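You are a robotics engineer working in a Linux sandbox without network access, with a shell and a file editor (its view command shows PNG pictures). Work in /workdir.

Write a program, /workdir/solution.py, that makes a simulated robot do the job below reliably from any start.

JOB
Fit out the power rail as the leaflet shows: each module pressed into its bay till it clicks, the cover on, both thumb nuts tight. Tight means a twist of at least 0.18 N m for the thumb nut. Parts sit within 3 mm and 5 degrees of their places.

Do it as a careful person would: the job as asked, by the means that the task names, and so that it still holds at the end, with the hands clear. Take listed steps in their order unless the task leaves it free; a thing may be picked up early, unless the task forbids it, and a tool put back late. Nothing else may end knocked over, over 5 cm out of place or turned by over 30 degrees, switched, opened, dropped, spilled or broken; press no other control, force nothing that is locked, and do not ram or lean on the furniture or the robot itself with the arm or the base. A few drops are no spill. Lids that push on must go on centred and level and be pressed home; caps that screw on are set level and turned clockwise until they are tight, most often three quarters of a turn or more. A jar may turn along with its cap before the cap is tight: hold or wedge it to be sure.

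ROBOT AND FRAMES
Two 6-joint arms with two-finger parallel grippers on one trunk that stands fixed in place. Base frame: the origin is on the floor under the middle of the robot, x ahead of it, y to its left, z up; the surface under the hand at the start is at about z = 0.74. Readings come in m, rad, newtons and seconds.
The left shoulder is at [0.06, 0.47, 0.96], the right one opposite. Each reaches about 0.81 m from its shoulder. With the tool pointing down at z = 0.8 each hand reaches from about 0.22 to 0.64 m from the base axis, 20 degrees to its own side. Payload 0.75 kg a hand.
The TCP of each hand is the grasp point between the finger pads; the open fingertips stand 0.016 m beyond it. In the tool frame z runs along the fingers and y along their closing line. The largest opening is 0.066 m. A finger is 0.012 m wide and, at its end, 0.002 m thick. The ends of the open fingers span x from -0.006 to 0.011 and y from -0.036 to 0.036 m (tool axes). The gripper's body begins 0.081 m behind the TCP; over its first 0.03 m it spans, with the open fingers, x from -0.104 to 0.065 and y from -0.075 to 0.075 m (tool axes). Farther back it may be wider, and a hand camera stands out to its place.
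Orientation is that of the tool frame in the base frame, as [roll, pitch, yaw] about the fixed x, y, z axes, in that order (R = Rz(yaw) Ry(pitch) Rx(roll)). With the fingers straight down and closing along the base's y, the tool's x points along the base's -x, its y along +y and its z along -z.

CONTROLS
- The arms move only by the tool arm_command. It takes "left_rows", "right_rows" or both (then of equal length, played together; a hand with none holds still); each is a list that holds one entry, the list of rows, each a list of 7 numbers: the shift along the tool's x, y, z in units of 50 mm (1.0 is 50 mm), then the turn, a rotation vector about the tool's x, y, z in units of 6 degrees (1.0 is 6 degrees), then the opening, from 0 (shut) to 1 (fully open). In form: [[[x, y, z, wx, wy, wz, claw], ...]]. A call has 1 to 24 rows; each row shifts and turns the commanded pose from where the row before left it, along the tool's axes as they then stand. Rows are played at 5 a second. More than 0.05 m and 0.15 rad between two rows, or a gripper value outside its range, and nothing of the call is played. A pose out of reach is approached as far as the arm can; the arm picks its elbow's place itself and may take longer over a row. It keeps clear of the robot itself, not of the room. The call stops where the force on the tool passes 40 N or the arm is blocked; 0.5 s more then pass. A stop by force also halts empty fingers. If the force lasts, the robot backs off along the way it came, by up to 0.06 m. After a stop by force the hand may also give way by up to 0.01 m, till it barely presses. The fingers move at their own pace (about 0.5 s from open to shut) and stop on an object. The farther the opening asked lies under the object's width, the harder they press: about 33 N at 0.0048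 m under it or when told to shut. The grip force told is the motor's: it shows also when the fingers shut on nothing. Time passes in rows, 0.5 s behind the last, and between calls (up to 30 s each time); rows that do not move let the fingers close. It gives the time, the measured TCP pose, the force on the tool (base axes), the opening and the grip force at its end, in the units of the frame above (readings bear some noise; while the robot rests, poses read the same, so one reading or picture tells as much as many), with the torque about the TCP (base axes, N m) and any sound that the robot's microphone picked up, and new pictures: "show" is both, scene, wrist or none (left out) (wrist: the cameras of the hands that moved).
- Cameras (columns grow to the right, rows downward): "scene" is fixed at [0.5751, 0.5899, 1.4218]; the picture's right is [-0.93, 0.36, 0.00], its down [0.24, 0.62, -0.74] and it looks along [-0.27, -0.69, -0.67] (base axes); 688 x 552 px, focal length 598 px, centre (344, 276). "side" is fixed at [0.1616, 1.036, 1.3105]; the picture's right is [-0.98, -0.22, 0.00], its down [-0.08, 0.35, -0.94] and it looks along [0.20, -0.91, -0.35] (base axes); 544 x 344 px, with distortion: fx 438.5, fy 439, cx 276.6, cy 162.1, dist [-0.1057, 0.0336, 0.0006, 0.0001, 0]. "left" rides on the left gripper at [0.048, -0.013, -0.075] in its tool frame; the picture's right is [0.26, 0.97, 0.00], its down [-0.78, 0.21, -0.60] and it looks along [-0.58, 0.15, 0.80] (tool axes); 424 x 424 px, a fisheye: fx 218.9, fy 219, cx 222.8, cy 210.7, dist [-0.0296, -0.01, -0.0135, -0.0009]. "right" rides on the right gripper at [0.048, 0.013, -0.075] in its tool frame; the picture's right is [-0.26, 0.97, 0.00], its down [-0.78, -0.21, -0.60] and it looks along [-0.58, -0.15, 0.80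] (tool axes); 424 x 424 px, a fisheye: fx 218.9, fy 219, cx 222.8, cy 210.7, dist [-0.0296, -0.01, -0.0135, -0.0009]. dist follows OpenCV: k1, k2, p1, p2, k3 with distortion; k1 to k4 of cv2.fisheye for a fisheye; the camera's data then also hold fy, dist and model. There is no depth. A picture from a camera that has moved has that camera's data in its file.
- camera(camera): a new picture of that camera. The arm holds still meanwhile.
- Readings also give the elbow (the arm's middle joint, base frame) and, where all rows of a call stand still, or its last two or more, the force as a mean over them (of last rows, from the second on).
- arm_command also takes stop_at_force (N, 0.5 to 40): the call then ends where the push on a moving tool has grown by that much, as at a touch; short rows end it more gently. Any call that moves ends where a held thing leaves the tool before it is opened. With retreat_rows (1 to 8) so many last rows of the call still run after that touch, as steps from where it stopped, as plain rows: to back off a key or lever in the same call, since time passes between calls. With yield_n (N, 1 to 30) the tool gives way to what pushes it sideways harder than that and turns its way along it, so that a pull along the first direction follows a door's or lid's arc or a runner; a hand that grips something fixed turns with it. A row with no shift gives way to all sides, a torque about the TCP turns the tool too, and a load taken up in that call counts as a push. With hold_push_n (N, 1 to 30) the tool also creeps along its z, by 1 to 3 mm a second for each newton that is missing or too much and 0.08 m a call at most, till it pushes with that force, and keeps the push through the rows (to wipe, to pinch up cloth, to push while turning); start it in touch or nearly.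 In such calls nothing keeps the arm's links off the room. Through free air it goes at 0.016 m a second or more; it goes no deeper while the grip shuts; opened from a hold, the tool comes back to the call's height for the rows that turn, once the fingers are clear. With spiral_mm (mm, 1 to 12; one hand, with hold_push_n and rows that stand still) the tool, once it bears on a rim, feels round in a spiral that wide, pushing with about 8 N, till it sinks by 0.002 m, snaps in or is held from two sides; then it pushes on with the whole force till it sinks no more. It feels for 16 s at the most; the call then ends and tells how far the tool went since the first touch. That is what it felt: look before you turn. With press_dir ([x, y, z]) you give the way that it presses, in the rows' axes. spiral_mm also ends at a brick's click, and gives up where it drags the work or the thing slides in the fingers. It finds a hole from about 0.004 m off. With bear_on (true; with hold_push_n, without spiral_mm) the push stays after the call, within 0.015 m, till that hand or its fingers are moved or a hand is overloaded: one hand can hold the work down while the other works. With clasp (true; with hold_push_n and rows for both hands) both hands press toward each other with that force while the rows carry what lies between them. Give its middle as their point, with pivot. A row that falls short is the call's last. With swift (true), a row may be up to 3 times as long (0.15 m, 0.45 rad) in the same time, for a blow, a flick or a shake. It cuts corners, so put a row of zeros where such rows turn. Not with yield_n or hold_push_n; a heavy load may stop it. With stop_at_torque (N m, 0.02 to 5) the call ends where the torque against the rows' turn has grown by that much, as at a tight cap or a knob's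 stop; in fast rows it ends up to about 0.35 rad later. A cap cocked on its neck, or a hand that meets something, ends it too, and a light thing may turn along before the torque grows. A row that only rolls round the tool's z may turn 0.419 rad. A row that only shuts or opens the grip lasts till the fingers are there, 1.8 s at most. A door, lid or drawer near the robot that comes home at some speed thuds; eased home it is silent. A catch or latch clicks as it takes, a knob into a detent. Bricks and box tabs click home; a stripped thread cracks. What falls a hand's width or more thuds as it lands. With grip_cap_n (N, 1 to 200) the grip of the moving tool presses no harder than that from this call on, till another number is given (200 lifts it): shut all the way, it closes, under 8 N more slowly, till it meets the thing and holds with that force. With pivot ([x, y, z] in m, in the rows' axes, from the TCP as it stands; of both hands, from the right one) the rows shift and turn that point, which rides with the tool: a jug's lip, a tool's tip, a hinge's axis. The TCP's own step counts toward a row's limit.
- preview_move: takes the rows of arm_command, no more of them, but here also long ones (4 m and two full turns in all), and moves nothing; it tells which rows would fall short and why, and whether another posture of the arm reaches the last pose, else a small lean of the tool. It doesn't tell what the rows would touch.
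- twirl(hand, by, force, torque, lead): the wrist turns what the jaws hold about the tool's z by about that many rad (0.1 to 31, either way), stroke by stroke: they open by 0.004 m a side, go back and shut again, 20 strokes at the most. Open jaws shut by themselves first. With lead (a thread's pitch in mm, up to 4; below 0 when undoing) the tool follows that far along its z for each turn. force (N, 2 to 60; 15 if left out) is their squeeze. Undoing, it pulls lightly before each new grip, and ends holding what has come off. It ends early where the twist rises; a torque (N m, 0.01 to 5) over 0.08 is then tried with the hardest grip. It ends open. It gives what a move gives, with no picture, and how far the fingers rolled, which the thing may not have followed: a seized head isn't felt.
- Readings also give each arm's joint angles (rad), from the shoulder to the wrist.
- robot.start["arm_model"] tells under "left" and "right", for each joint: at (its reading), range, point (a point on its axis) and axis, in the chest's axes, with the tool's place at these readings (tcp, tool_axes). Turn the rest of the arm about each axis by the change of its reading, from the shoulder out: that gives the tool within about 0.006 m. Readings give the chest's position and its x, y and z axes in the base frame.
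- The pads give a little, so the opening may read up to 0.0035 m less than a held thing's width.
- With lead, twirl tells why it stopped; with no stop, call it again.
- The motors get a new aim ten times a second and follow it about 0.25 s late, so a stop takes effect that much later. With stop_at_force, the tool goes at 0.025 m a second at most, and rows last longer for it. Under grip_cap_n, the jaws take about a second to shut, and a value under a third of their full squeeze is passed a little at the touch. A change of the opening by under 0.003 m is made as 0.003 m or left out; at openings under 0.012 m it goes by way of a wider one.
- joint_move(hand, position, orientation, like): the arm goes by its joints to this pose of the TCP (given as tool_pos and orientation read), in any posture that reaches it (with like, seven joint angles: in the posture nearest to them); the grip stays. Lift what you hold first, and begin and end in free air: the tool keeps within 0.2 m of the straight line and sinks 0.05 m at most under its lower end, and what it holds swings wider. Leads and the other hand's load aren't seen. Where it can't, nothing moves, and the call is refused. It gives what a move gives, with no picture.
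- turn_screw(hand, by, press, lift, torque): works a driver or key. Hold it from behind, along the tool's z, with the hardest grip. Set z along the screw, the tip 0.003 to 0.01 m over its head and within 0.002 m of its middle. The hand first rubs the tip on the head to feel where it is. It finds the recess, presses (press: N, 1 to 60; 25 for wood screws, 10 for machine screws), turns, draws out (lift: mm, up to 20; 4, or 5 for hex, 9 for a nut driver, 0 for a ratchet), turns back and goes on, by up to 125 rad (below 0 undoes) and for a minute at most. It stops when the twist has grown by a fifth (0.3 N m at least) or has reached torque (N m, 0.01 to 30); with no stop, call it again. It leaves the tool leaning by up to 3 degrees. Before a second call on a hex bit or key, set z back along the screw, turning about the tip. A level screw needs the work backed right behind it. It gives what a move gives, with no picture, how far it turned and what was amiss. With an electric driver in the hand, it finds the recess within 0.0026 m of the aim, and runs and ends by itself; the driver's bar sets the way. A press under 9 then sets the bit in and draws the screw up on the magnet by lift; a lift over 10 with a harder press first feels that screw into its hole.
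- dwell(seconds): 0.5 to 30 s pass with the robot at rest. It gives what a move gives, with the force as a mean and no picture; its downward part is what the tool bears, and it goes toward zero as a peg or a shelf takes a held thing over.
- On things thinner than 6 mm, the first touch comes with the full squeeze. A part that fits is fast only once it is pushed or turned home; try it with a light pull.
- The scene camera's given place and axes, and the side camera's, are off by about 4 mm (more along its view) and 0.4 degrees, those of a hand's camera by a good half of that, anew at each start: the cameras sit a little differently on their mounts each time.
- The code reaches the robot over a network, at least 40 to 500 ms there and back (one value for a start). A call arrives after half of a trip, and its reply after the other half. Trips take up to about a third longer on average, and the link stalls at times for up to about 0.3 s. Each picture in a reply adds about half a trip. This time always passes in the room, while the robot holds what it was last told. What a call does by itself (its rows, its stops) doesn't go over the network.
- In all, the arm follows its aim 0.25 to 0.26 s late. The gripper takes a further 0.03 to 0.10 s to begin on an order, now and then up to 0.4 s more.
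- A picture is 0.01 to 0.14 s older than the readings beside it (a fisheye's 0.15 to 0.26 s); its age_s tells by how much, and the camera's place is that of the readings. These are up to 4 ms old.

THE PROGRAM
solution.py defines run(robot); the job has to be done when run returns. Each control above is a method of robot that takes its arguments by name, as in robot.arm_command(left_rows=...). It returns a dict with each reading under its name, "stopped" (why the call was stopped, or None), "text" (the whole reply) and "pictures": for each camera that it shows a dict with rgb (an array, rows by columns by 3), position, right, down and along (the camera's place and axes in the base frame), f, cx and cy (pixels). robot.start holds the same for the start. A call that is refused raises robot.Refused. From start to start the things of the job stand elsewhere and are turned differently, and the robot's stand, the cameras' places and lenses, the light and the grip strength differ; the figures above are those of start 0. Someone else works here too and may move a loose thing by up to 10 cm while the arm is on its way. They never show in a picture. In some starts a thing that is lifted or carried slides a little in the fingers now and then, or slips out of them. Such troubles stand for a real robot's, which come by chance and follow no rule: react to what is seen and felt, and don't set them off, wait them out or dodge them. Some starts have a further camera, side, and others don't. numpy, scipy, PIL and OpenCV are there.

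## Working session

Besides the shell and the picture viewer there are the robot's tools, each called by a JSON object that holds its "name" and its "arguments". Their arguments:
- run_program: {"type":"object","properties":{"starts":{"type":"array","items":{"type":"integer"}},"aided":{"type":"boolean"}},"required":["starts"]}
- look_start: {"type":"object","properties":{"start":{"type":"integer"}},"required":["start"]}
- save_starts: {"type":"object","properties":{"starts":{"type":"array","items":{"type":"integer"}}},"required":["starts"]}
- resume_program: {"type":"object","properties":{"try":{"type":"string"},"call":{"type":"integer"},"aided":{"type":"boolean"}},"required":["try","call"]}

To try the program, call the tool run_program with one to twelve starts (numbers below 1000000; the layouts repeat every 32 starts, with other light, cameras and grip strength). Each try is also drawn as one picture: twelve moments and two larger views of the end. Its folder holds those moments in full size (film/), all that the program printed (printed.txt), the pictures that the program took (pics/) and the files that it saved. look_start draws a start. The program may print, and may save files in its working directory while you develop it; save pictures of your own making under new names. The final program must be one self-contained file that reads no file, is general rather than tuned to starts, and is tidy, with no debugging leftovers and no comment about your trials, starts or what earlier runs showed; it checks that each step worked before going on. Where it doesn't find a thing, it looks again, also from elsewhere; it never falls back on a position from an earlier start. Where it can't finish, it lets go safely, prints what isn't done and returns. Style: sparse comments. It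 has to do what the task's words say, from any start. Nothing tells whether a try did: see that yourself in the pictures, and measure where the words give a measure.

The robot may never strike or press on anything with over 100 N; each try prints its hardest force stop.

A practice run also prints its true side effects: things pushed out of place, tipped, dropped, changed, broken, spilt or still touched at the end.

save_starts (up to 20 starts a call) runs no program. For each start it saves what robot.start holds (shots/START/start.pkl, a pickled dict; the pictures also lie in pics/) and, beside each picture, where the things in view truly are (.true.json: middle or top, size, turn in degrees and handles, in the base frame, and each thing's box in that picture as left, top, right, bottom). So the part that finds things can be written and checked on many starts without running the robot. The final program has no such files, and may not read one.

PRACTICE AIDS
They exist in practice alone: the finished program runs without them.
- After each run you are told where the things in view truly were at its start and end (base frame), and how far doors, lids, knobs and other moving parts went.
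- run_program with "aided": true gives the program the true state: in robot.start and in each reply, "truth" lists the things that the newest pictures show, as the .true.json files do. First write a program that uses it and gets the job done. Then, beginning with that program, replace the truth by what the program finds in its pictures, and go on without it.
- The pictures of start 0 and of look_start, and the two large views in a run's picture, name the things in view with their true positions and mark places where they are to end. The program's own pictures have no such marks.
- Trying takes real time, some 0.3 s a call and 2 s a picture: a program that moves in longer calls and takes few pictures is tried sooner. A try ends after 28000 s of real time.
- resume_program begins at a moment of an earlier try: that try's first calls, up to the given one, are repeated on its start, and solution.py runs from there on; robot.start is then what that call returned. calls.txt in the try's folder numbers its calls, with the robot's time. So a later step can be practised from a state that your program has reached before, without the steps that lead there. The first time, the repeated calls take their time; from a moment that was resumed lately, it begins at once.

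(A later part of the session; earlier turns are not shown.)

```bash
cd /workdir; cat > dump.py <<'E'
import json,glob,sys,pickle
for s in range(12,32):
    th={}
    for f in sorted(glob.glob(f'shots/{s}/pics/*.true.json')):
        for t in json.load(open(f))['things']:
            if 'centre' not in t or 'size' not in t: print('   ??',t); continue
            th[(t['name'],tuple(t['centre']))]=t
    d=pickle.load(open(f'shots/{s}/start.pkl','rb'))
    print('---',s,len(d['pictures']))
    for k in sorted(th):
        t=th[k]
        if any(w in t['name'] for w in ('module','nut','board','leaflet')):
            print('  ',t['name'][:12],t['centre'],t['yaw'],t['tilt'])
E
python3 dump.py
```

```text
--- 12 4
   blue chargin [0.581, 0.237, 0.773] 121.0 0
   power rail b [0.493, -0.035, 0.751] -90.0 0
   power rail l [0.736, -0.052, 0.873] -91.0 0
   red switch m [0.521, -0.295, 0.773] -85.0 0
   thumb nut [0.375, -0.135, 0.748] 14.0 0
   thumb nut [0.423, 0.256, 0.758] -48.0 0
   white mains  [0.397, -0.366, 0.768] 163.0 16
   white mains  [0.407, 0.2, 0.773] 179.0 0
--- 13 4
   blue chargin [0.437, 0.368, 0.773] 97.0 0
   power rail b [0.443, 0.065, 0.751] -90.0 0
   power rail l [0.729, 0.109, 0.873] -89.0 0
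   red switch m [0.572, -0.191, 0.768] -162.0 16
   thumb nut [0.427, 0.268, 0.758] -19.0 0
   thumb nut [0.488, -0.255, 0.75] 81.0 14
   white mains  [0.415, -0.181, 0.773] 77.0 0
   white mains  [0.53, 0.294, 0.773] -64.0 0
--- 14 4
   blue chargin [0.515, 0.352, 0.773] 24.0 0
   power rail b [0.493, 0.065, 0.751] -90.0 0
   red switch m [0.621, -0.17, 0.768] -104.0 16
   thumb nut [0.442, 0.326, 0.758] -67.0 0
   thumb nut [0.516, -0.167, 0.758] -170.0 0
   white mains  [0.424, -0.158, 0.773] -168.0 0
   white mains  [0.459, 0.251, 0.773] -105.0 0
--- 15 4
   blue chargin [0.472, 0.108, 0.773] 77.0 0
   power rail b [0.443, -0.085, 0.751] -90.0 0
   red switch m [0.568, -0.328, 0.768] -77.0 14
   thumb nut [0.355, -0.326, 0.758] -174.0 0
   thumb nut [0.36, 0.235, 0.75] -140.0 14
   white mains  [0.462, -0.39, 0.773] 101.0 0
   white mains  [0.484, 0.189, 0.773] 28.0 0
--- 16 4
   blue chargin [0.403, 0.219, 0.773] 126.0 0
   power rail b [0.443, -0.085, 0.751] -90.0 0
   power rail l [0.704, -0.01, 0.873] -100.0 0
   red switch m [0.318, -0.273, 0.769] 145.0 12
   thumb nut [0.336, 0.237, 0.749] 73.0 13
   thumb nut [0.491, -0.273, 0.758] 125.0 0
   white mains  [0.409, -0.275, 0.773] 169.0 0
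   white mains  [0.425, 0.113, 0.773] -112.0 0
--- 17 4
   blue chargin [0.478, 0.199, 0.768] -72.0 15
   power rail b [0.443, -0.135, 0.751] -90.0 0
   power rail l [0.721, -0.219, 0.873] -84.0 0
   red switch m [0.535, -0.393, 0.773] -117.0 0
   thumb nut [0.386, -0.359, 0.758] 10.0 0
   thumb nut [0.396, 0.085, 0.758] -45.0 0
   white mains  [0.316, 0.104, 0.769] 146.0 15
   white mains  [0.447, -0.363, 0.773] 40.0 0
--- 18 4
   blue chargin [0.372, 0.147, 0.773] -80.0 0
   power rail b [0.443, -0.085, 0.751] -90.0 0
   power rail l [0.715, -0.091, 0.873] -85.0 0
   red switch m [0.316, -0.326, 0.769] -26.0 12
   thumb nut [0.323, -0.121, 0.748] -32.0 0
   thumb nut [0.342, 0.22, 0.757] 32.0 12
   white mains  [0.435, -0.353, 0.773] -11.0 0
   white mains  [0.475, 0.165, 0.773] -128.0 0
--- 19 4
   blue chargin [0.414, 0.242, 0.773] -7.0 0
   power rail b [0.493, -0.035, 0.751] -90.0 0
   power rail l [0.768, -0.111, 0.873] -87.0 0
   red switch m [0.543, -0.253, 0.773] 8.0 0
   thumb nut [0.513, 0.227, 0.758] -4.0 0
   thumb nut [0.608, -0.27, 0.75] 142.0 14
   white mains  [0.436, -0.311, 0.773] -166.0 0
   white mains  [0.615, 0.193, 0.769] 54.0 12
   ?? {'name': 'teal t-shirt', 'centre': [0.499, 0.76, 0.742], 'corners': [[0.239, 0.942, 0.743], [0.239, 0.578, 0.742], [0.626, 0.486, 0.743], [0.626, 1.035, 0.743]], 'top_z': 0.747, 'own_corners': [[0.239, 0.578, 0.742], [0.239, 0.942, 0.743], [0.626, 1.035, 0.743], [0.626, 0.486, 0.743]], 'lies_open': 1.0, 'neck': [0.723, 0.76, 0.742], 'box': [113, 58, 359, 282]}
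   ?? {'name': 'teal t-shirt', 'centre': [0.499, 0.76, 0.742], 'corners': [[0.239, 0.942, 0.743], [0.239, 0.578, 0.742], [0.626, 0.486, 0.743], [0.626, 1.035, 0.743]], 'top_z': 0.747, 'own_corners': [[0.239, 0.578, 0.742], [0.239, 0.942, 0.743], [0.626, 1.035, 0.743], [0.626, 0.486, 0.743]], 'lies_open': 1.0, 'neck': [0.723, 0.76, 0.742], 'box': [440, 156, 447, 172]}
   ?? {'name': 'teal t-shirt', 'centre': [0.499, 0.76, 0.742], 'corners': [[0.239, 0.942, 0.743], [0.239, 0.578, 0.742], [0.626, 0.486, 0.743], [0.626, 1.035, 0.743]], 'top_z': 0.747, 'own_corners': [[0.239, 0.578, 0.742], [0.239, 0.942, 0.743], [0.626, 1.035, 0.743], [0.626, 0.486, 0.743]], 'lies_open': 1.0, 'neck': [0.723, 0.76, 0.742], 'box': [7, 375, 309, 552]}
   ?? {'name': 'teal t-shirt', 'centre': [0.499, 0.76, 0.742], 'corners': [[0.239, 0.942, 0.743], [0.239, 0.578, 0.742], [0.626, 0.486, 0.743], [0.626, 1.035, 0.743]], 'top_z': 0.747, 'own_corners': [[0.239, 0.578, 0.742], [0.239, 0.942, 0.743], [0.626, 1.035, 0.743], [0.626, 0.486, 0.743]], 'lies_open': 1.0, 'neck': [0.723, 0.76, 0.742], 'box': [68, 93, 229, 161]}
--- 20 4
   blue chargin [0.368, 0.247, 0.769] 22.0 19
   power rail b [0.493, -0.035, 0.751] -90.0 0
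   red switch m [0.368, -0.354, 0.768] -5.0 15
   thumb nut [0.424, -0.205, 0.758] -93.0 0
   thumb nut [0.567, 0.142, 0.758] 59.0 0
   white mains  [0.504, -0.328, 0.773] -138.0 0
   white mains  [0.617, 0.208, 0.769] 103.0 16
--- 21 4
   blue chargin [0.48, 0.292, 0.773] -32.0 0
   power rail b [0.543, 0.015, 0.751] -90.0 0
   red switch m [0.673, -0.206, 0.768] -97.0 14
   thumb nut [0.55, 0.31, 0.758] 88.0 0
   thumb nut [0.604, -0.241, 0.758] 177.0 0
   white mains  [0.423, -0.19, 0.77] 53.0 14
   white mains  [0.604, 0.252, 0.773] -75.0 0
--- 22 4
   blue chargin [0.516, 0.193, 0.769] -113.0 21
   power rail b [0.543, -0.135, 0.751] -90.0 0
   red switch m [0.611, -0.431, 0.773] 161.0 0
   thumb nut [0.576, -0.337, 0.758] -152.0 0
   thumb nut [0.61, 0.138, 0.758] 34.0 0
   white mains  [0.448, 0.104, 0.773] -69.0 0
   white mains  [0.46, -0.353, 0.773] 143.0 0
--- 23 4
   blue chargin [0.538, 0.34, 0.77] -138.0 13
   power rail b [0.493, 0.015, 0.751] -90.0 0
   red switch m [0.563, -0.281, 0.773] 138.0 0
   thumb nut [0.402, 0.243, 0.758] 90.0 0
   thumb nut [0.414, -0.155, 0.758] -178.0 0
   white mains  [0.466, -0.314, 0.769] 24.0 18
   white mains  [0.478, 0.203, 0.773] -174.0 0
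--- 24 4
   blue chargin [0.567, 0.191, 0.773] -63.0 0
   power rail b [0.593, -0.085, 0.751] -90.0 0
   red switch m [0.552, -0.314, 0.773] 154.0 0
   thumb nut [0.471, -0.379, 0.753] -89.0 90
   thumb nut [0.64, 0.091, 0.758] -151.0 0
   white mains  [0.464, 0.224, 0.767] 74.0 12
   white mains  [0.636, -0.386, 0.773] 7.0 0
--- 25 4
   blue chargin [0.606, 0.14, 0.771] -35.0 17
   power rail b [0.493, -0.135, 0.751] -90.0 0
   red switch m [0.573, -0.42, 0.773] 154.0 0
   thumb nut [0.495, 0.126, 0.758] 138.0 0
   thumb nut [0.546, -0.321, 0.758] -24.0 0
   white mains  [0.368, 0.113, 0.769] 119.0 22
   white mains  [0.376, -0.438, 0.77] -38.0 14
   ?? {'name': 'teal t-shirt', 'centre': [0.499, 0.76, 0.742], 'corners': [[0.239, 0.942, 0.743], [0.239, 0.578, 0.742], [0.626, 0.486, 0.743], [0.626, 1.035, 0.743]], 'top_z': 0.747, 'own_corners': [[0.239, 0.578, 0.742], [0.239, 0.942, 0.743], [0.626, 1.035, 0.743], [0.626, 0.486, 0.743]], 'lies_open': 1.0, 'neck': [0.723, 0.76, 0.742], 'box': [112, 55, 353, 292]}
   ?? {'name': 'teal t-shirt', 'centre': [0.499, 0.76, 0.742], 'corners': [[0.239, 0.942, 0.743], [0.239, 0.578, 0.742], [0.626, 0.486, 0.743], [0.626, 1.035, 0.743]], 'top_z': 0.747, 'own_corners': [[0.239, 0.578, 0.742], [0.239, 0.942, 0.743], [0.626, 1.035, 0.743], [0.626, 0.486, 0.743]], 'lies_open': 1.0, 'neck': [0.723, 0.76, 0.742], 'box': [424, 126, 449, 185]}
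   ?? {'name': 'teal t-shirt', 'centre': [0.499, 0.76, 0.742], 'corners': [[0.239, 0.942, 0.743], [0.239, 0.578, 0.742], [0.626, 0.486, 0.743], [0.626, 1.035, 0.743]], 'top_z': 0.747, 'own_corners': [[0.239, 0.578, 0.742], [0.239, 0.942, 0.743], [0.626, 1.035, 0.743], [0.626, 0.486, 0.743]], 'lies_open': 1.0, 'neck': [0.723, 0.76, 0.742], 'box': [0, 504, 69, 552]}
   ?? {'name': 'teal t-shirt', 'centre': [0.499, 0.76, 0.742], 'corners': [[0.239, 0.942, 0.743], [0.239, 0.578, 0.742], [0.626, 0.486, 0.743], [0.626, 1.035, 0.743]], 'top_z': 0.747, 'own_corners': [[0.239, 0.578, 0.742], [0.239, 0.942, 0.743], [0.626, 1.035, 0.743], [0.626, 0.486, 0.743]], 'lies_open': 1.0, 'neck': [0.723, 0.76, 0.742], 'box': [190, 95, 312, 132]}
--- 26 4
   blue chargin [0.417, 0.248, 0.773] 47.0 0
   power rail b [0.493, -0.035, 0.751] -90.0 0
   red switch m [0.444, -0.267, 0.773] 36.0 0
   thumb nut [0.563, -0.304, 0.758] -68.0 0
   thumb nut [0.608, 0.157, 0.75] -129.0 14
   white mains  [0.47, -0.36, 0.769] 171.0 17
   white mains  [0.567, 0.251, 0.773] -150.0 0
--- 27 4
   blue chargin [0.44, 0.169, 0.773] 84.0 0
   power rail b [0.493, -0.135, 0.751] -90.0 0
   power rail l [0.771, -0.175, 0.873] -95.0 0
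   red switch m [0.571, -0.332, 0.773] -176.0 0
   thumb nut [0.378, 0.167, 0.75] 25.0 15
   thumb nut [0.495, -0.258, 0.758] 97.0 0
   white mains  [0.494, -0.406, 0.773] 120.0 0
   white mains  [0.551, 0.167, 0.773] 118.0 0
--- 28 4
   blue chargin [0.356, 0.188, 0.77] 126.0 14
   power rail b [0.443, -0.135, 0.751] -90.0 0
   power rail l [0.702, -0.192, 0.873] -89.0 0
   red switch m [0.573, -0.363, 0.767] 175.0 12
   thumb nut [0.38, -0.393, 0.758] -18.0 0
   thumb nut [0.44, 0.082, 0.758] 47.0 0
   white mains  [0.493, -0.424, 0.773] 12.0 0
   white mains  [0.566, 0.083, 0.769] 123.0 12
--- 29 4
   blue chargin [0.409, 0.201, 0.768] 69.0 15
   power rail b [0.443, -0.135, 0.751] -90.0 0
   power rail l [0.685, -0.082, 0.873] -87.0 0
   red switch m [0.491, -0.425, 0.773] 18.0 0
   thumb nut [0.366, -0.392, 0.758] 176.0 0
   thumb nut [0.414, 0.045, 0.758] -29.0 0
   white mains  [0.468, -0.324, 0.773] -73.0 0
   white mains  [0.495, 0.092, 0.773] 26.0 0
--- 30 4
   blue chargin [0.407, 0.297, 0.768] 12.0 16
   power rail b [0.443, -0.035, 0.751] -90.0 0
   power rail l [0.688, 0.057, 0.873] -88.0 0
   red switch m [0.54, -0.295, 0.773] -49.0 0
   thumb nut [0.462, -0.309, 0.758] 77.0 0
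   thumb nut [0.468, 0.262, 0.758] -53.0 0
   white mains  [0.404, 0.187, 0.773] -164.0 0
   white mains  [0.412, -0.234, 0.773] 172.0 0
--- 31 4
   blue chargin [0.35, 0.157, 0.773] -77.0 0
   power rail b [0.443, -0.035, 0.751] -90.0 0
   power rail l [0.706, -0.055, 0.873] -90.0 0
   red switch m [0.396, -0.306, 0.773] 0.0 0
   thumb nut [0.328, -0.247, 0.75] 99.0 14
   thumb nut [0.563, 0.068, 0.748] -113.0 0
   white mains  [0.479, -0.307, 0.773] -98.0 0
   white mains  [0.534, 0.216, 0.773] -101.0 0
```

```bash
cd /workdir; cat > mont.py <<'E'
import sys,cv2,numpy as np
def mont(files,out,cols=2,scale=1.0,crop=None):
    ims=[]
    for f in files:
        im=cv2.imread(f) if isinstance(f,str) else f
        if crop: im=im[crop[1]:crop[3],crop[0]:crop[2]]
        if scale!=1: im=cv2.resize(im,None,fx=scale,fy=scale,interpolation=cv2.INTER_CUBIC if scale>1 else cv2.INTER_AREA)
        ims.append(im)
    h=max(i.shape[0] for i in ims); w=max(i.shape[1] for i in ims)
    rows=(len(ims)+cols-1)//cols
    M=np.zeros((rows*h,cols*w,3),np.uint8)
    for k,i in enumerate(ims):
        M[k//cols*h:k//cols*h+i.shape[0],k%cols*w:k%cols*w+i.shape[1]]=i
    cv2.imwrite(out,M)
if __name__=='__main__':
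    mont(sys.argv[4:],sys.argv[1],int(sys.argv[2]),float(sys.argv[3]))
E
mkdir -p v; python3 mont.py v/a.png 2 1 shots/{1,4,7,9}/pics/000_scene.png
```

```text
(no output)
```

View /workdir/v/a.png

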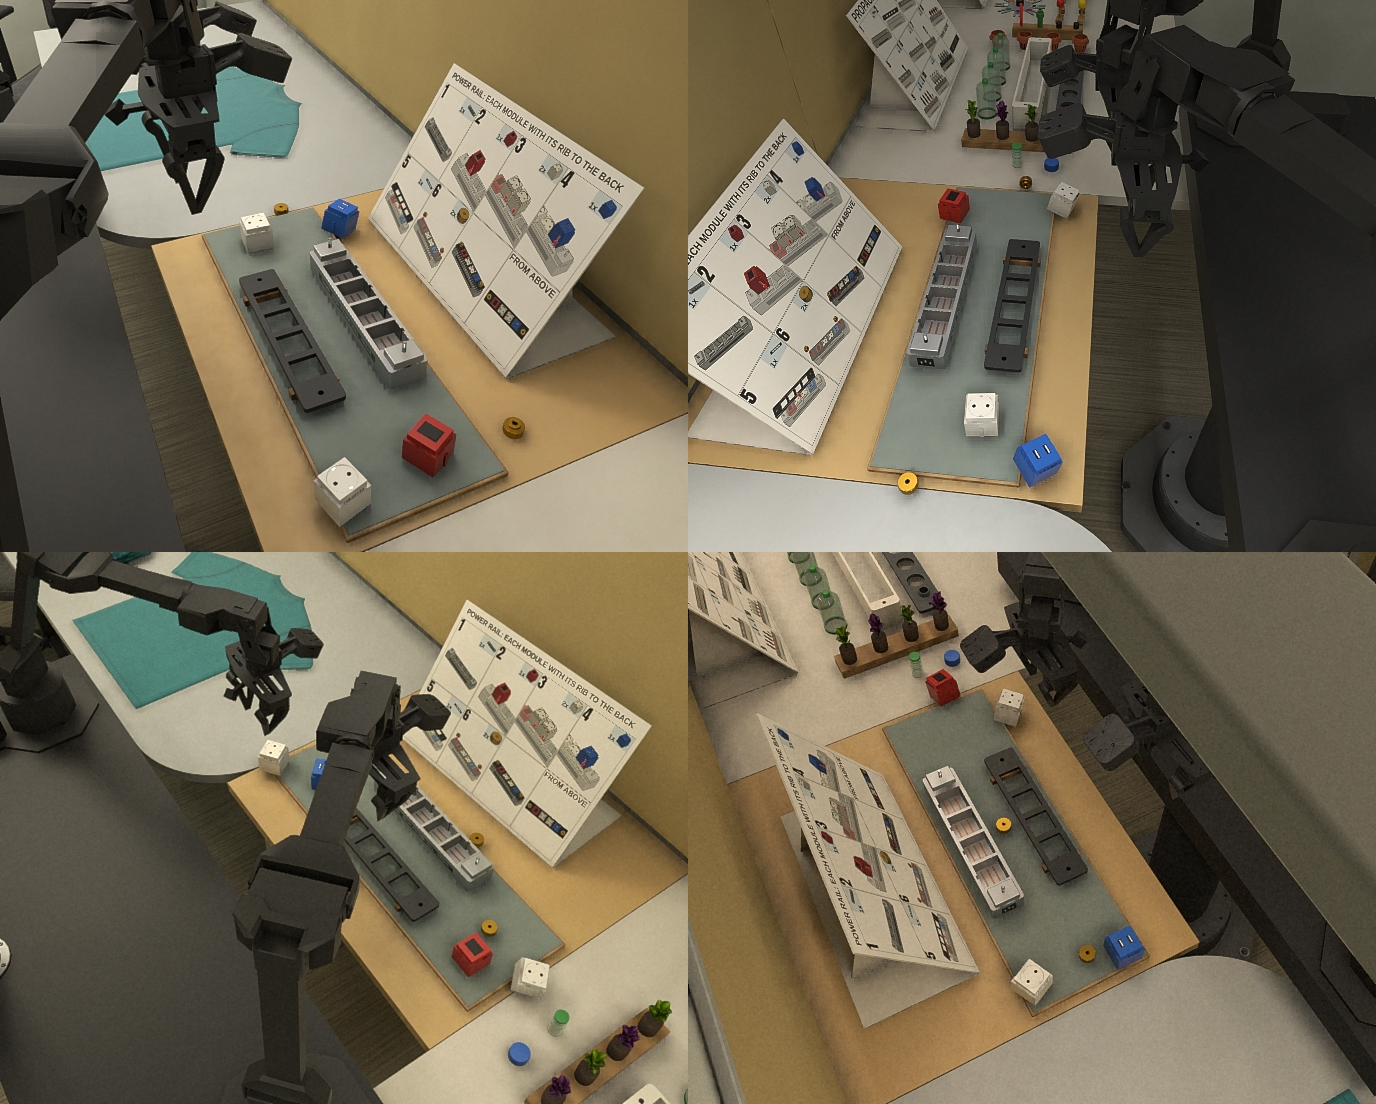

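```bash
cd /workdir; python3 - <<'E'
import cv2,numpy as np
im=cv2.imread('shots/1/pics/000_scene.png')
src=np.float32([[453,64],[644,187],[507,377],[371,217]])
dst=np.float32([[0,0],[1300,0],[1300,950],[0,950]])
cv2.imwrite('v/a.png',cv2.warpPerspective(im,cv2.getPerspectiveTransform(src,dst),(1300,950),flags=cv2.INTER_CUBIC))
cv2.imwrite('v/b.png',cv2.resize(im[190:540,220:540],None,fx=3.5,fy=3.5,interpolation=cv2.INTER_CUBIC))
E
```

```text
(no output)
```

View /workdir/v/a.png

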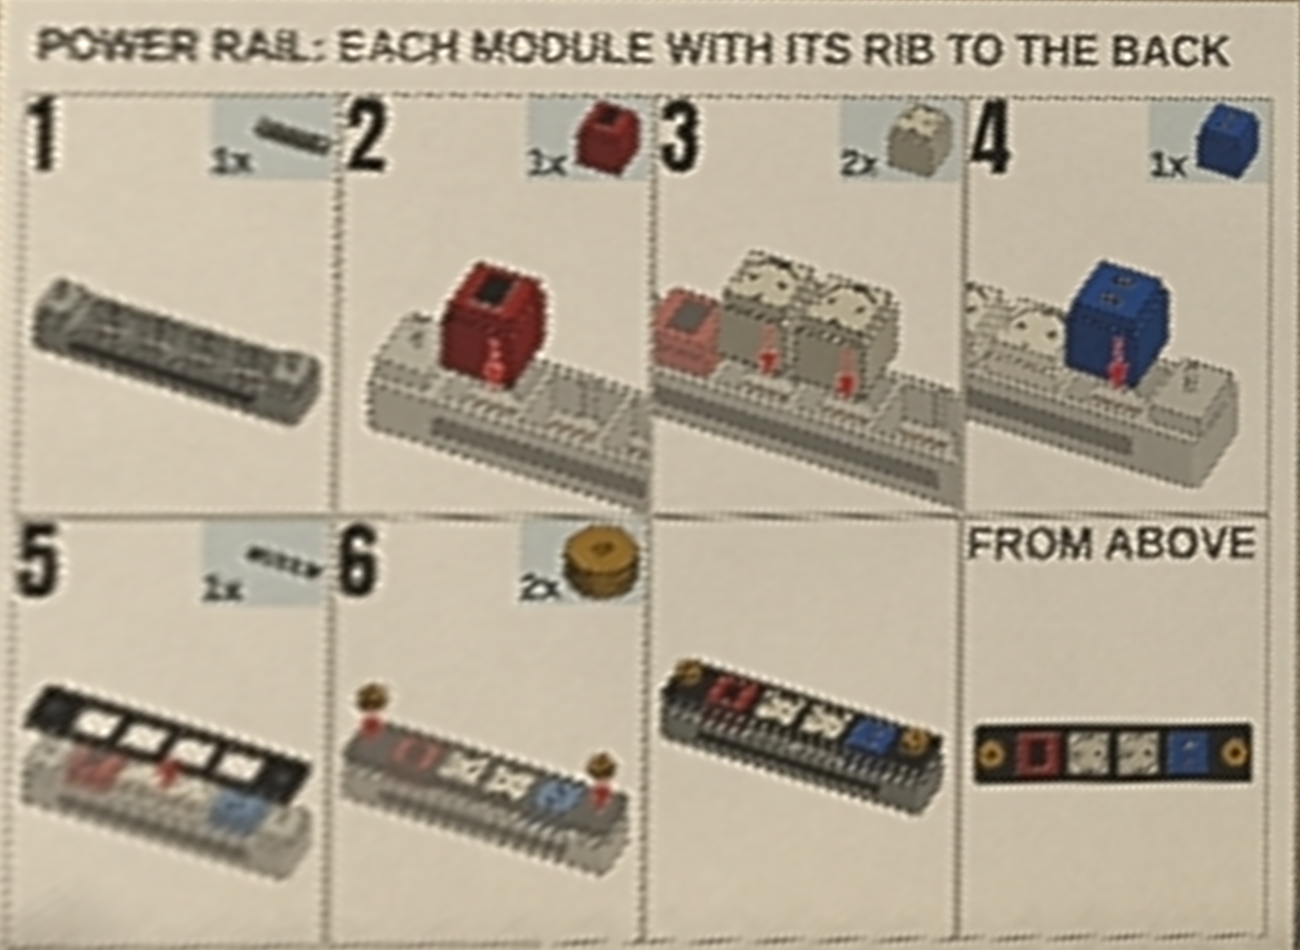

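View /workdir/v/b.png

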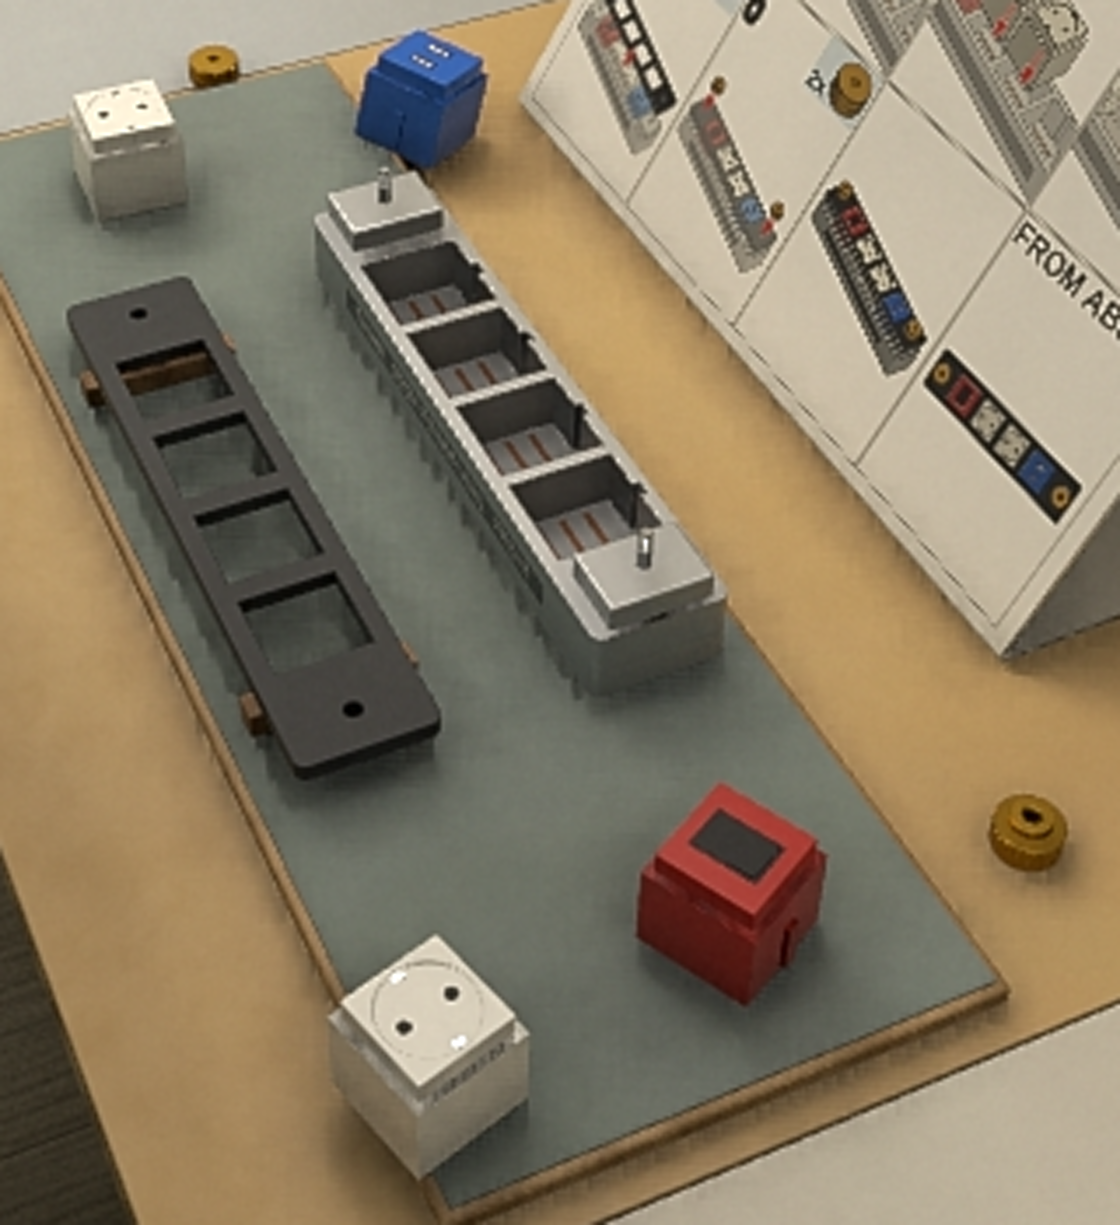

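{"name": "look_start", "arguments": {"start": 1}}

```text
clock: 0.0
left_tool_pos: [0.3181, 0.1553, 1.0241]
left_orientation: [3.133, -0.009, 3.14]
left_contact_force: [0.4, -0.3, 0.1]
left_torque: [0.02, 0.0, 0.0]
left_finger_gap: 0.0661
left_grip_force: 0.0
left_joint angles: [0.883, 0.173, 0.0, 1.47, 0.002, 1.51, 0.881]
left_elbow: [0.1299, 0.3851, 1.245]
right_tool_pos: [0.2772, -0.0858, 1.0669]
right_orientation: [-3.131, -0.005, -3.142]
right_contact_force: [0.5, -0.4, 0.2]
right_torque: [-0.01, -0.02, 0.02]
right_finger_gap: 0.0661
right_grip_force: 0.1
right_joint angles: [1.056, 0.302, 0.0, 1.141, 0.0, 1.709, 1.054]
right_elbow: [0.1319, -0.3431, 1.229]
chest position: [0.0, -0.0001, 0.9602]
chest axes: [[1.0, 0.0, 0.0], [0.0, 1.0, 0.0], [0.0, 0.0, 1.0]]
pictures: runs/003_start1/pics/000_scene.png, runs/003_start1/pics/000_right.png, runs/003_start1/pics/000_left.png, runs/003_start1/pics/000_side.png
```

```bash
cd /workdir; python3 mont.py v/a.png 4 0.62 shots/{2,3,5,6,8,10,11,12,13,14,15,16}/pics/000_scene.png; python3 mont.py v/b.png 4 0.62 shots/{17,18,19,20,21,22,23,24,25,26,27,28,29,30,31}/pics/000_scene.png
```

```text
(no output)
```

View /workdir/v/a.png

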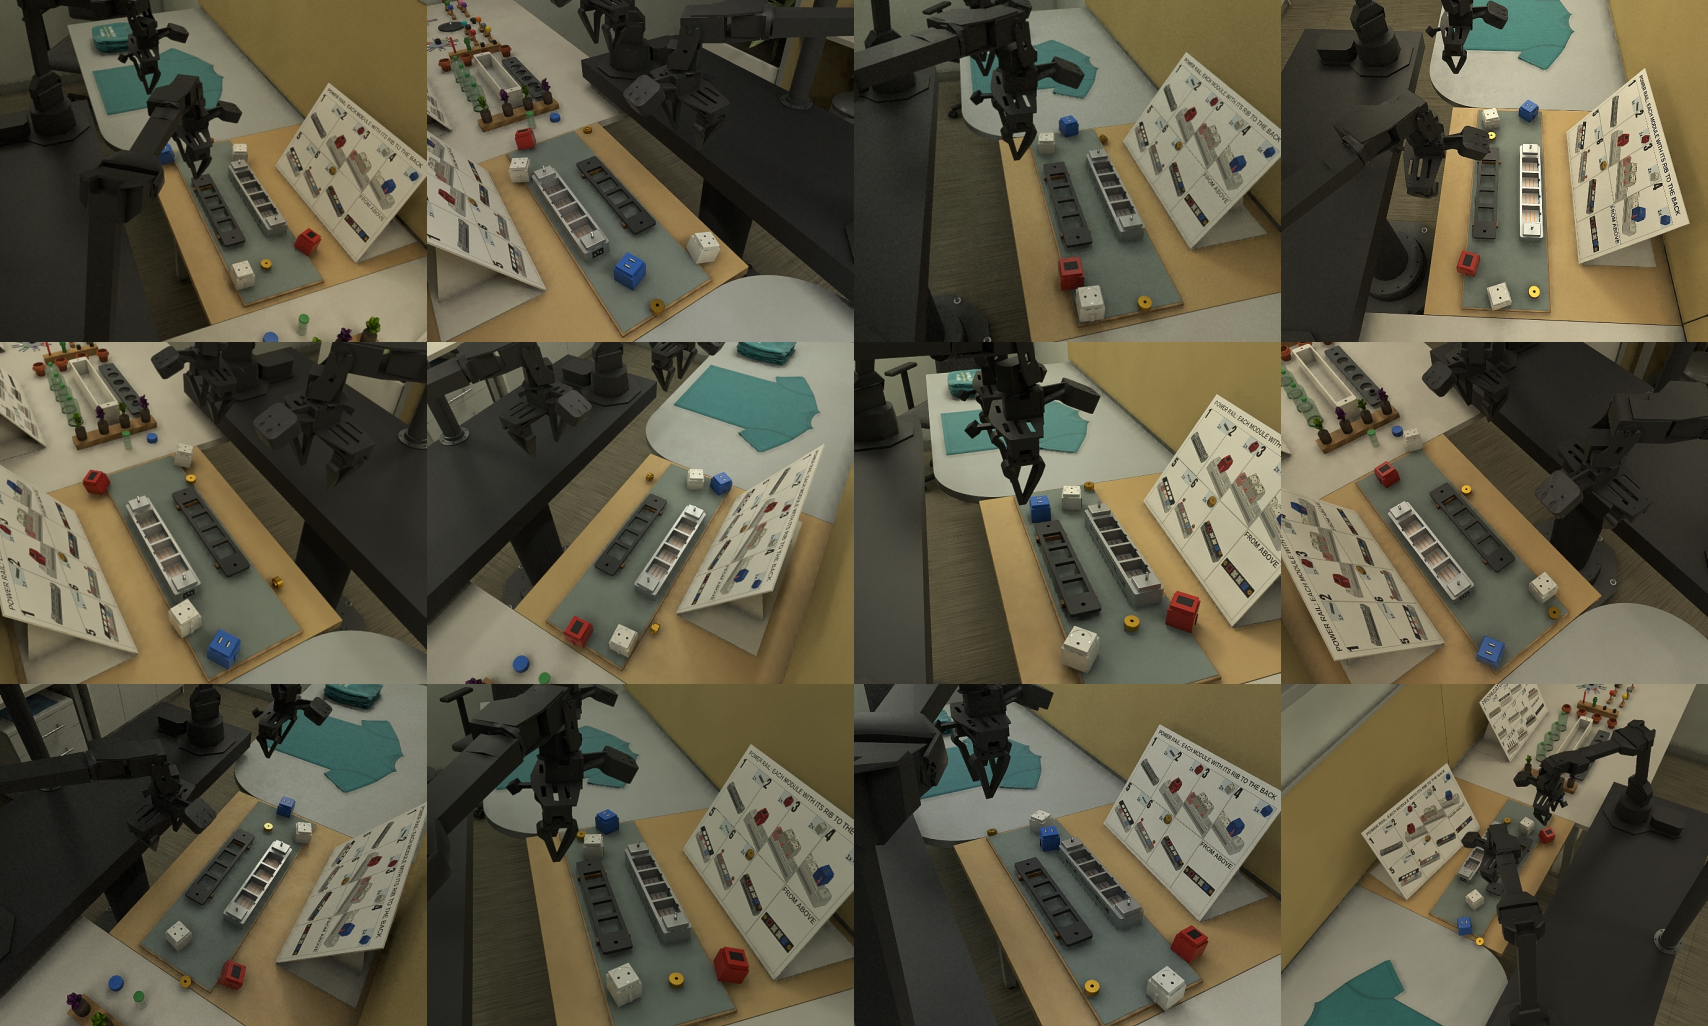

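View /workdir/v/b.png

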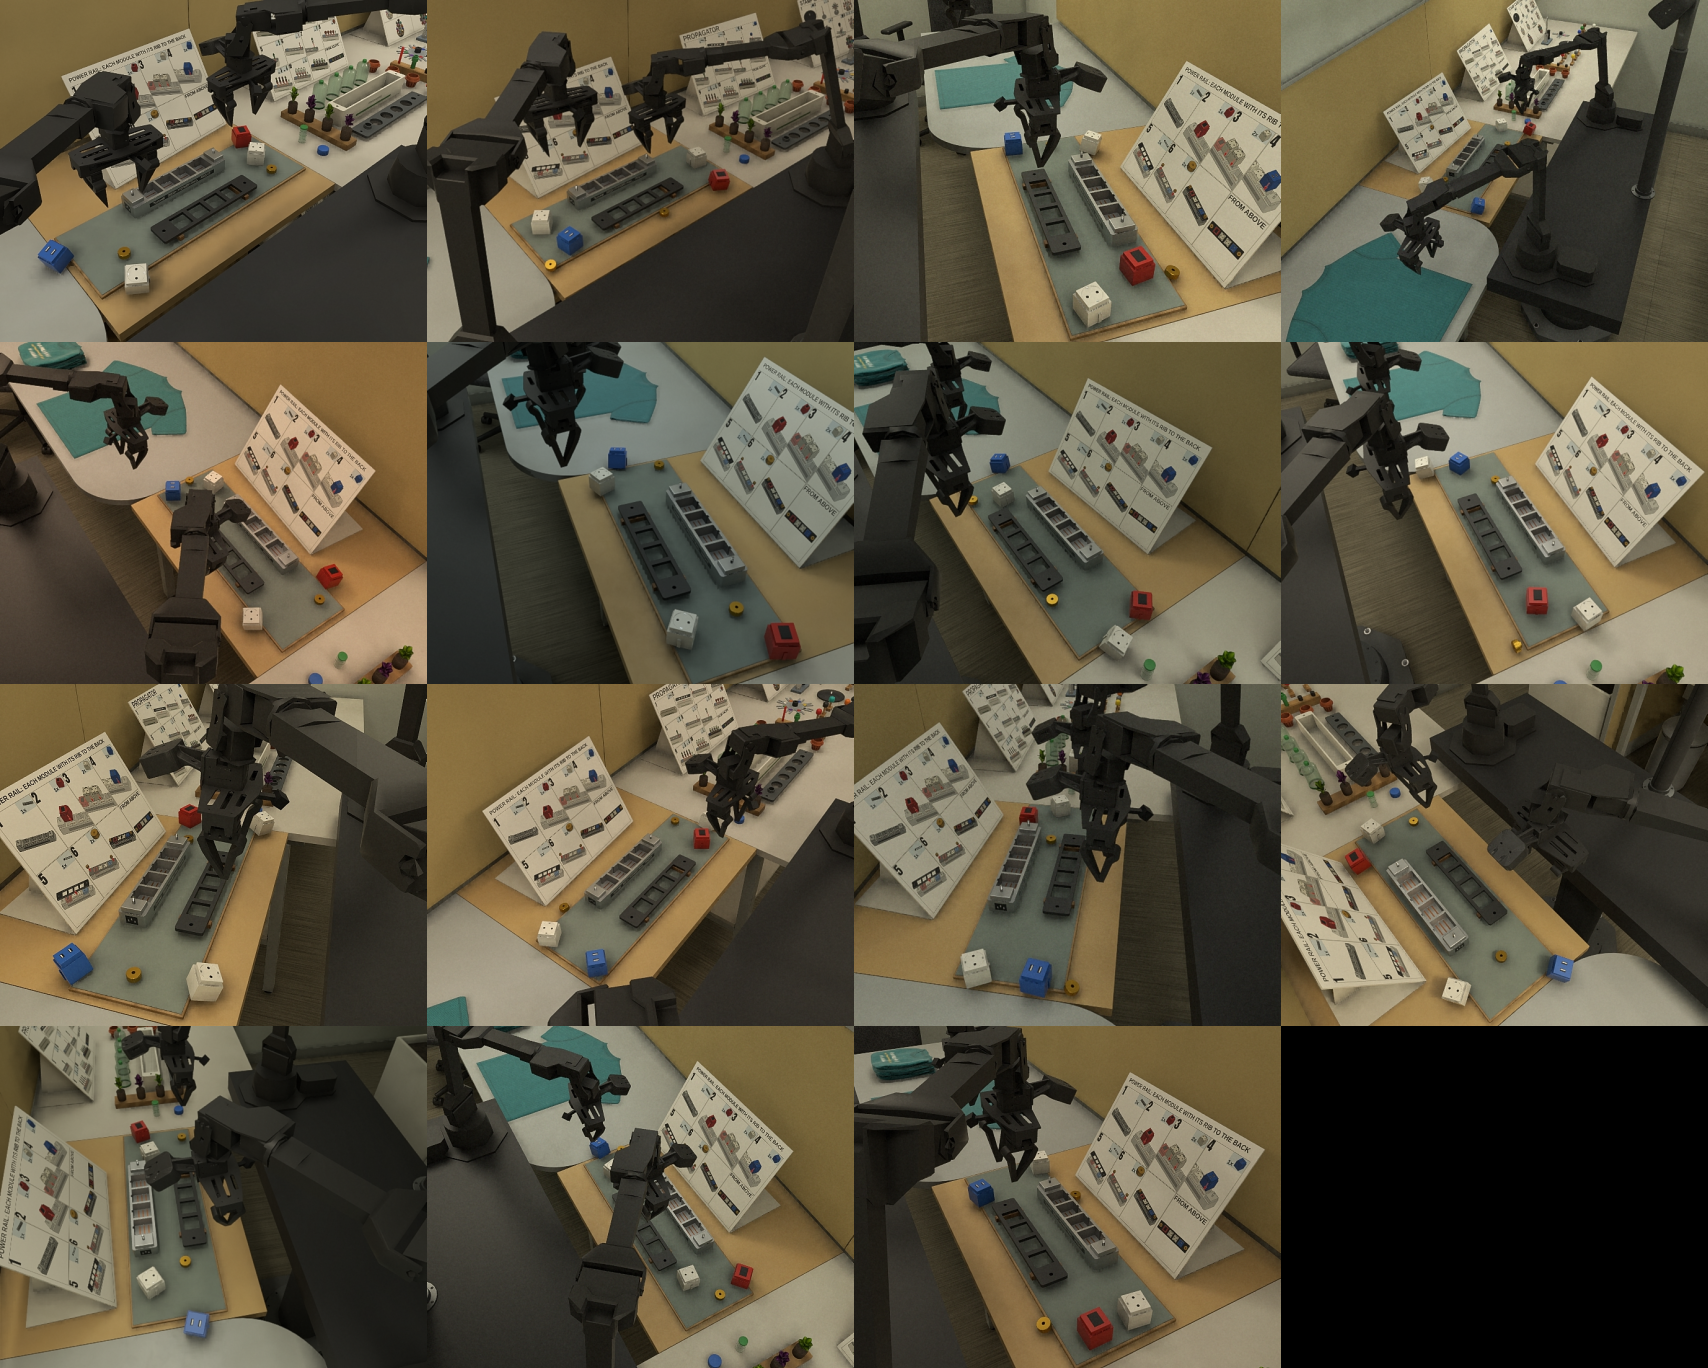

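View /workdir/runs/003_start1/pics/000_scene.png

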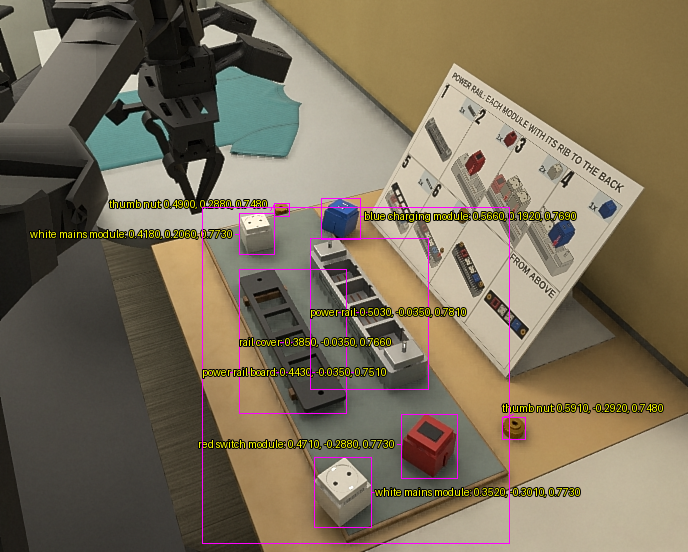

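```bash
cd /workdir; python3 mont.py v/a.png 3 1.3 shots/1/pics/000_{left,right}.png shots/7/pics/000_{left,right}.png shots/22/pics/000_{left,right}.png; python3 - <<'E'
import pickle,numpy as np
np.set_printoptions(precision=4,suppress=True,linewidth=200)
from scipy.spatial.transform import Rotation as Ro
for s in range(0,32,2):
    d=pickle.load(open(f'shots/{s}/start.pkl','rb'))
    for h in ('left','right'):
        p=d['pictures'][h]
        R=Ro.from_euler('xyz',d[h+'_orientation']).as_matrix()
        print(s,h,R.T@(p['position']-np.array(d[h+'_tool_pos'])),R.T@p['along'],p['f'],p['cx'],p['cy'],p['dist'],p['rgb'].shape, d['pictures']['scene']['rgb'].shape, d['pictures']['scene']['f'], d['pictures']['scene'].get('model'), d['chest position'], d['arm_model'][h]['point'][1])
E
```

```text
0 left [ 0.0471 -0.0127 -0.0749] [-0.5762  0.1542  0.8026] 218.9 222.8 210.7 [-0.0296 -0.01   -0.0135 -0.0009] (424, 424, 3) (552, 688, 3) 597.7 None [0.0, -0.0001, 0.96] [0.06, 0.47, 0.0]
0 right [ 0.0472  0.0129 -0.0744] [-0.5767 -0.1522  0.8027] 218.9 222.8 210.7 [-0.0296 -0.01   -0.0135 -0.0009] (424, 424, 3) (552, 688, 3) 597.7 None [0.0, -0.0001, 0.96] [0.06, -0.47, 0.0]
2 left [ 0.0482 -0.0133 -0.0748] [-0.5762  0.1533  0.8028] 218.9 222.8 210.7 [-0.0296 -0.01   -0.0135 -0.0009] (424, 424, 3) (552, 688, 3) 758.3 None [0.0001, 0.0, 0.9599] [0.06, 0.47, 0.0]
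2 right [ 0.0479  0.0121 -0.0743] [-0.5758 -0.1512  0.8034] 218.9 222.8 210.7 [-0.0296 -0.01   -0.0135 -0.0009] (424, 424, 3) (552, 688, 3) 758.3 None [0.0001, 0.0, 0.9599] [0.06, -0.47, 0.0]
4 left [ 0.0479 -0.0128 -0.0747] [-0.5756  0.1543  0.8031] 218.9 222.8 210.7 [-0.0296 -0.01   -0.0135 -0.0009] (424, 424, 3) (552, 688, 3) 582.0 None [-0.0001, -0.0001, 0.9599] [0.06, 0.47, 0.0]
4 right [ 0.0475  0.0124 -0.0747] [-0.5755 -0.1514  0.8037] 218.9 222.8 210.7 [-0.0296 -0.01   -0.0135 -0.0009] (424, 424, 3) (552, 688, 3) 582.0 None [-0.0001, -0.0001, 0.9599] [0.06, -0.47, 0.0]
6 left [ 0.0479 -0.013  -0.0749] [-0.5754  0.153   0.8034] 218.9 222.8 210.7 [-0.0296 -0.01   -0.0135 -0.0009] (424, 424, 3) (552, 688, 3) 558.4 None [0.0, -0.0, 0.9602] [0.06, 0.47, 0.0]
6 right [ 0.0478  0.0123 -0.0743] [-0.5766 -0.1544  0.8023] 218.9 222.8 210.7 [-0.0296 -0.01   -0.0135 -0.0009] (424, 424, 3) (552, 688, 3) 558.4 None [0.0, -0.0, 0.9602] [0.06, -0.47, 0.0]
8 left [ 0.0476 -0.013  -0.0747] [-0.5765  0.1524  0.8027] 218.9 222.8 210.7 [-0.0296 -0.01   -0.0135 -0.0009] (424, 424, 3) (552, 688, 3) 677.7 None [0.0002, 0.0, 0.96] [0.06, 0.47, 0.0]
8 right [ 0.0477  0.0121 -0.0743] [-0.5773 -0.1529  0.8021] 218.9 222.8 210.7 [-0.0296 -0.01   -0.0135 -0.0009] (424, 424, 3) (552, 688, 3) 677.7 None [0.0002, 0.0, 0.96] [0.06, -0.47, 0.0]
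10 left [ 0.0473 -0.0121 -0.0746] [-0.5754  0.1526  0.8035] 218.9 222.8 210.7 [-0.0296 -0.01   -0.0135 -0.0009] (424, 424, 3) (552, 688, 3) 564.2 None [-0.0002, -0.0002, 0.9601] [0.06, 0.47, 0.0]
10 right [ 0.0472  0.0133 -0.0745] [-0.5762 -0.1536  0.8028] 218.9 222.8 210.7 [-0.0296 -0.01   -0.0135 -0.0009] (424, 424, 3) (552, 688, 3) 564.2 None [-0.0002, -0.0002, 0.9601] [0.06, -0.47, 0.0]
12 left [ 0.0472 -0.0123 -0.0747] [-0.5774  0.1503  0.8025] 218.9 222.8 210.7 [-0.0296 -0.01   -0.0135 -0.0009] (424, 424, 3) (552, 688, 3) 618.8 None [0.0001, 0.0001, 0.96] [0.06, 0.47, 0.0]
12 right [ 0.0469  0.0128 -0.0743] [-0.5771 -0.1539  0.8021] 218.9 222.8 210.7 [-0.0296 -0.01   -0.0135 -0.0009] (424, 424, 3) (552, 688, 3) 618.8 None [0.0001, 0.0001, 0.96] [0.06, -0.47, 0.0]
14 left [ 0.0479 -0.0133 -0.0746] [-0.5767  0.1532  0.8025] 218.9 222.8 210.7 [-0.0296 -0.01   -0.0135 -0.0009] (424, 424, 3) (552, 688, 3) 703.6 None [0.0002, -0.0001, 0.9599] [0.06, 0.47, 0.0]
14 right [ 0.0477  0.0118 -0.0744] [-0.5764 -0.1521  0.8029] 218.9 222.8 210.7 [-0.0296 -0.01   -0.0135 -0.0009] (424, 424, 3) (552, 688, 3) 703.6 None [0.0002, -0.0001, 0.9599] [0.06, -0.47, 0.0]
16 left [ 0.0482 -0.013  -0.0749] [-0.577   0.154   0.8021] 218.9 222.8 210.7 [-0.0296 -0.01   -0.0135 -0.0009] (424, 424, 3) (552, 688, 3) 758.3 None [-0.0, -0.0002, 0.9601] [0.06, 0.47, 0.0]
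16 right [ 0.0477  0.0125 -0.0742] [-0.5773 -0.1524  0.8021] 218.9 222.8 210.7 [-0.0296 -0.01   -0.0135 -0.0009] (424, 424, 3) (552, 688, 3) 758.3 None [-0.0, -0.0002, 0.9601] [0.06, -0.47, 0.0]
18 left [ 0.0478 -0.0118 -0.0749] [-0.5776  0.1525  0.802 ] 218.9 222.8 210.7 [-0.0296 -0.01   -0.0135 -0.0009] (424, 424, 3) (552, 688, 3) 758.3 None [0.0, -0.0002, 0.9601] [0.06, 0.47, 0.0]
18 right [ 0.0478  0.0133 -0.0744] [-0.5773 -0.1528  0.8021] 218.9 222.8 210.7 [-0.0296 -0.01   -0.0135 -0.0009] (424, 424, 3) (552, 688, 3) 758.3 None [0.0, -0.0002, 0.9601] [0.06, -0.47, 0.0]
20 left [ 0.0478 -0.0129 -0.0748] [-0.5769  0.1531  0.8022] 218.9 222.8 210.7 [-0.0296 -0.01   -0.0135 -0.0009] (424, 424, 3) (552, 688, 3) 758.3 None [-0.0001, -0.0001, 0.9599] [0.06, 0.47, 0.0]
20 right [ 0.0481  0.0129 -0.0747] [-0.5762 -0.154   0.8027] 218.9 222.8 210.7 [-0.0296 -0.01   -0.0135 -0.0009] (424, 424, 3) (552, 688, 3) 758.3 None [-0.0001, -0.0001, 0.9599] [0.06, -0.47, 0.0]
22 left [ 0.0482 -0.0122 -0.0747] [-0.5769  0.1531  0.8023] 218.9 222.8 210.7 [-0.0296 -0.01   -0.0135 -0.0009] (424, 424, 3) (552, 688, 3) 742.8 None [-0.0, -0.0, 0.9598] [0.06, 0.47, 0.0]
22 right [ 0.0481  0.013  -0.0743] [-0.5778 -0.1531  0.8017] 218.9 222.8 210.7 [-0.0296 -0.01   -0.0135 -0.0009] (424, 424, 3) (552, 688, 3) 742.8 None [-0.0, -0.0, 0.9598] [0.06, -0.47, 0.0]
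24 left [ 0.0474 -0.012  -0.0745] [-0.5764  0.1545  0.8024] 218.9 222.8 210.7 [-0.0296 -0.01   -0.0135 -0.0009] (424, 424, 3) (552, 688, 3) 627.0 None [-0.0001, 0.0, 0.9599] [0.06, 0.47, 0.0]
24 right [ 0.0473  0.0132 -0.0741] [-0.577  -0.1515  0.8026] 218.9 222.8 210.7 [-0.0296 -0.01   -0.0135 -0.0009] (424, 424, 3) (552, 688, 3) 627.0 None [-0.0001, 0.0, 0.9599] [0.06, -0.47, 0.0]
26 left [ 0.0474 -0.0127 -0.0743] [-0.5776  0.1516  0.8021] 218.9 222.8 210.7 [-0.0296 -0.01   -0.0135 -0.0009] (424, 424, 3) (552, 688, 3) 758.3 None [-0.0001, -0.0001, 0.9601] [0.06, 0.47, 0.0]
26 right [ 0.0472  0.0125 -0.0744] [-0.577  -0.154   0.8021] 218.9 222.8 210.7 [-0.0296 -0.01   -0.0135 -0.0009] (424, 424, 3) (552, 688, 3) 758.3 None [-0.0001, -0.0001, 0.9601] [0.06, -0.47, 0.0]
28 left [ 0.0482 -0.0121 -0.0746] [-0.5762  0.1515  0.8032] 218.9 222.8 210.7 [-0.0296 -0.01   -0.0135 -0.0009] (424, 424, 3) (552, 688, 3) 618.8 None [-0.0002, -0.0001, 0.9601] [0.06, 0.47, 0.0]
28 right [ 0.0483  0.0128 -0.0741] [-0.5763 -0.1529  0.8028] 218.9 222.8 210.7 [-0.0296 -0.01   -0.0135 -0.0009] (424, 424, 3) (552, 688, 3) 618.8 None [-0.0002, -0.0001, 0.9601] [0.06, -0.47, 0.0]
30 left [ 0.0477 -0.0121 -0.0744] [-0.5765  0.1529  0.8027] 218.9 222.8 210.7 [-0.0296 -0.01   -0.0135 -0.0009] (424, 424, 3) (552, 688, 3) 758.3 None [-0.0001, 0.0, 0.9599] [0.06, 0.47, 0.0]
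30 right [ 0.0478  0.0131 -0.0743] [-0.5764 -0.154   0.8025] 218.9 222.8 210.7 [-0.0296 -0.01   -0.0135 -0.0009] (424, 424, 3) (552, 688, 3) 758.3 None [-0.0001, 0.0, 0.9599] [0.06, -0.47, 0.0]
```

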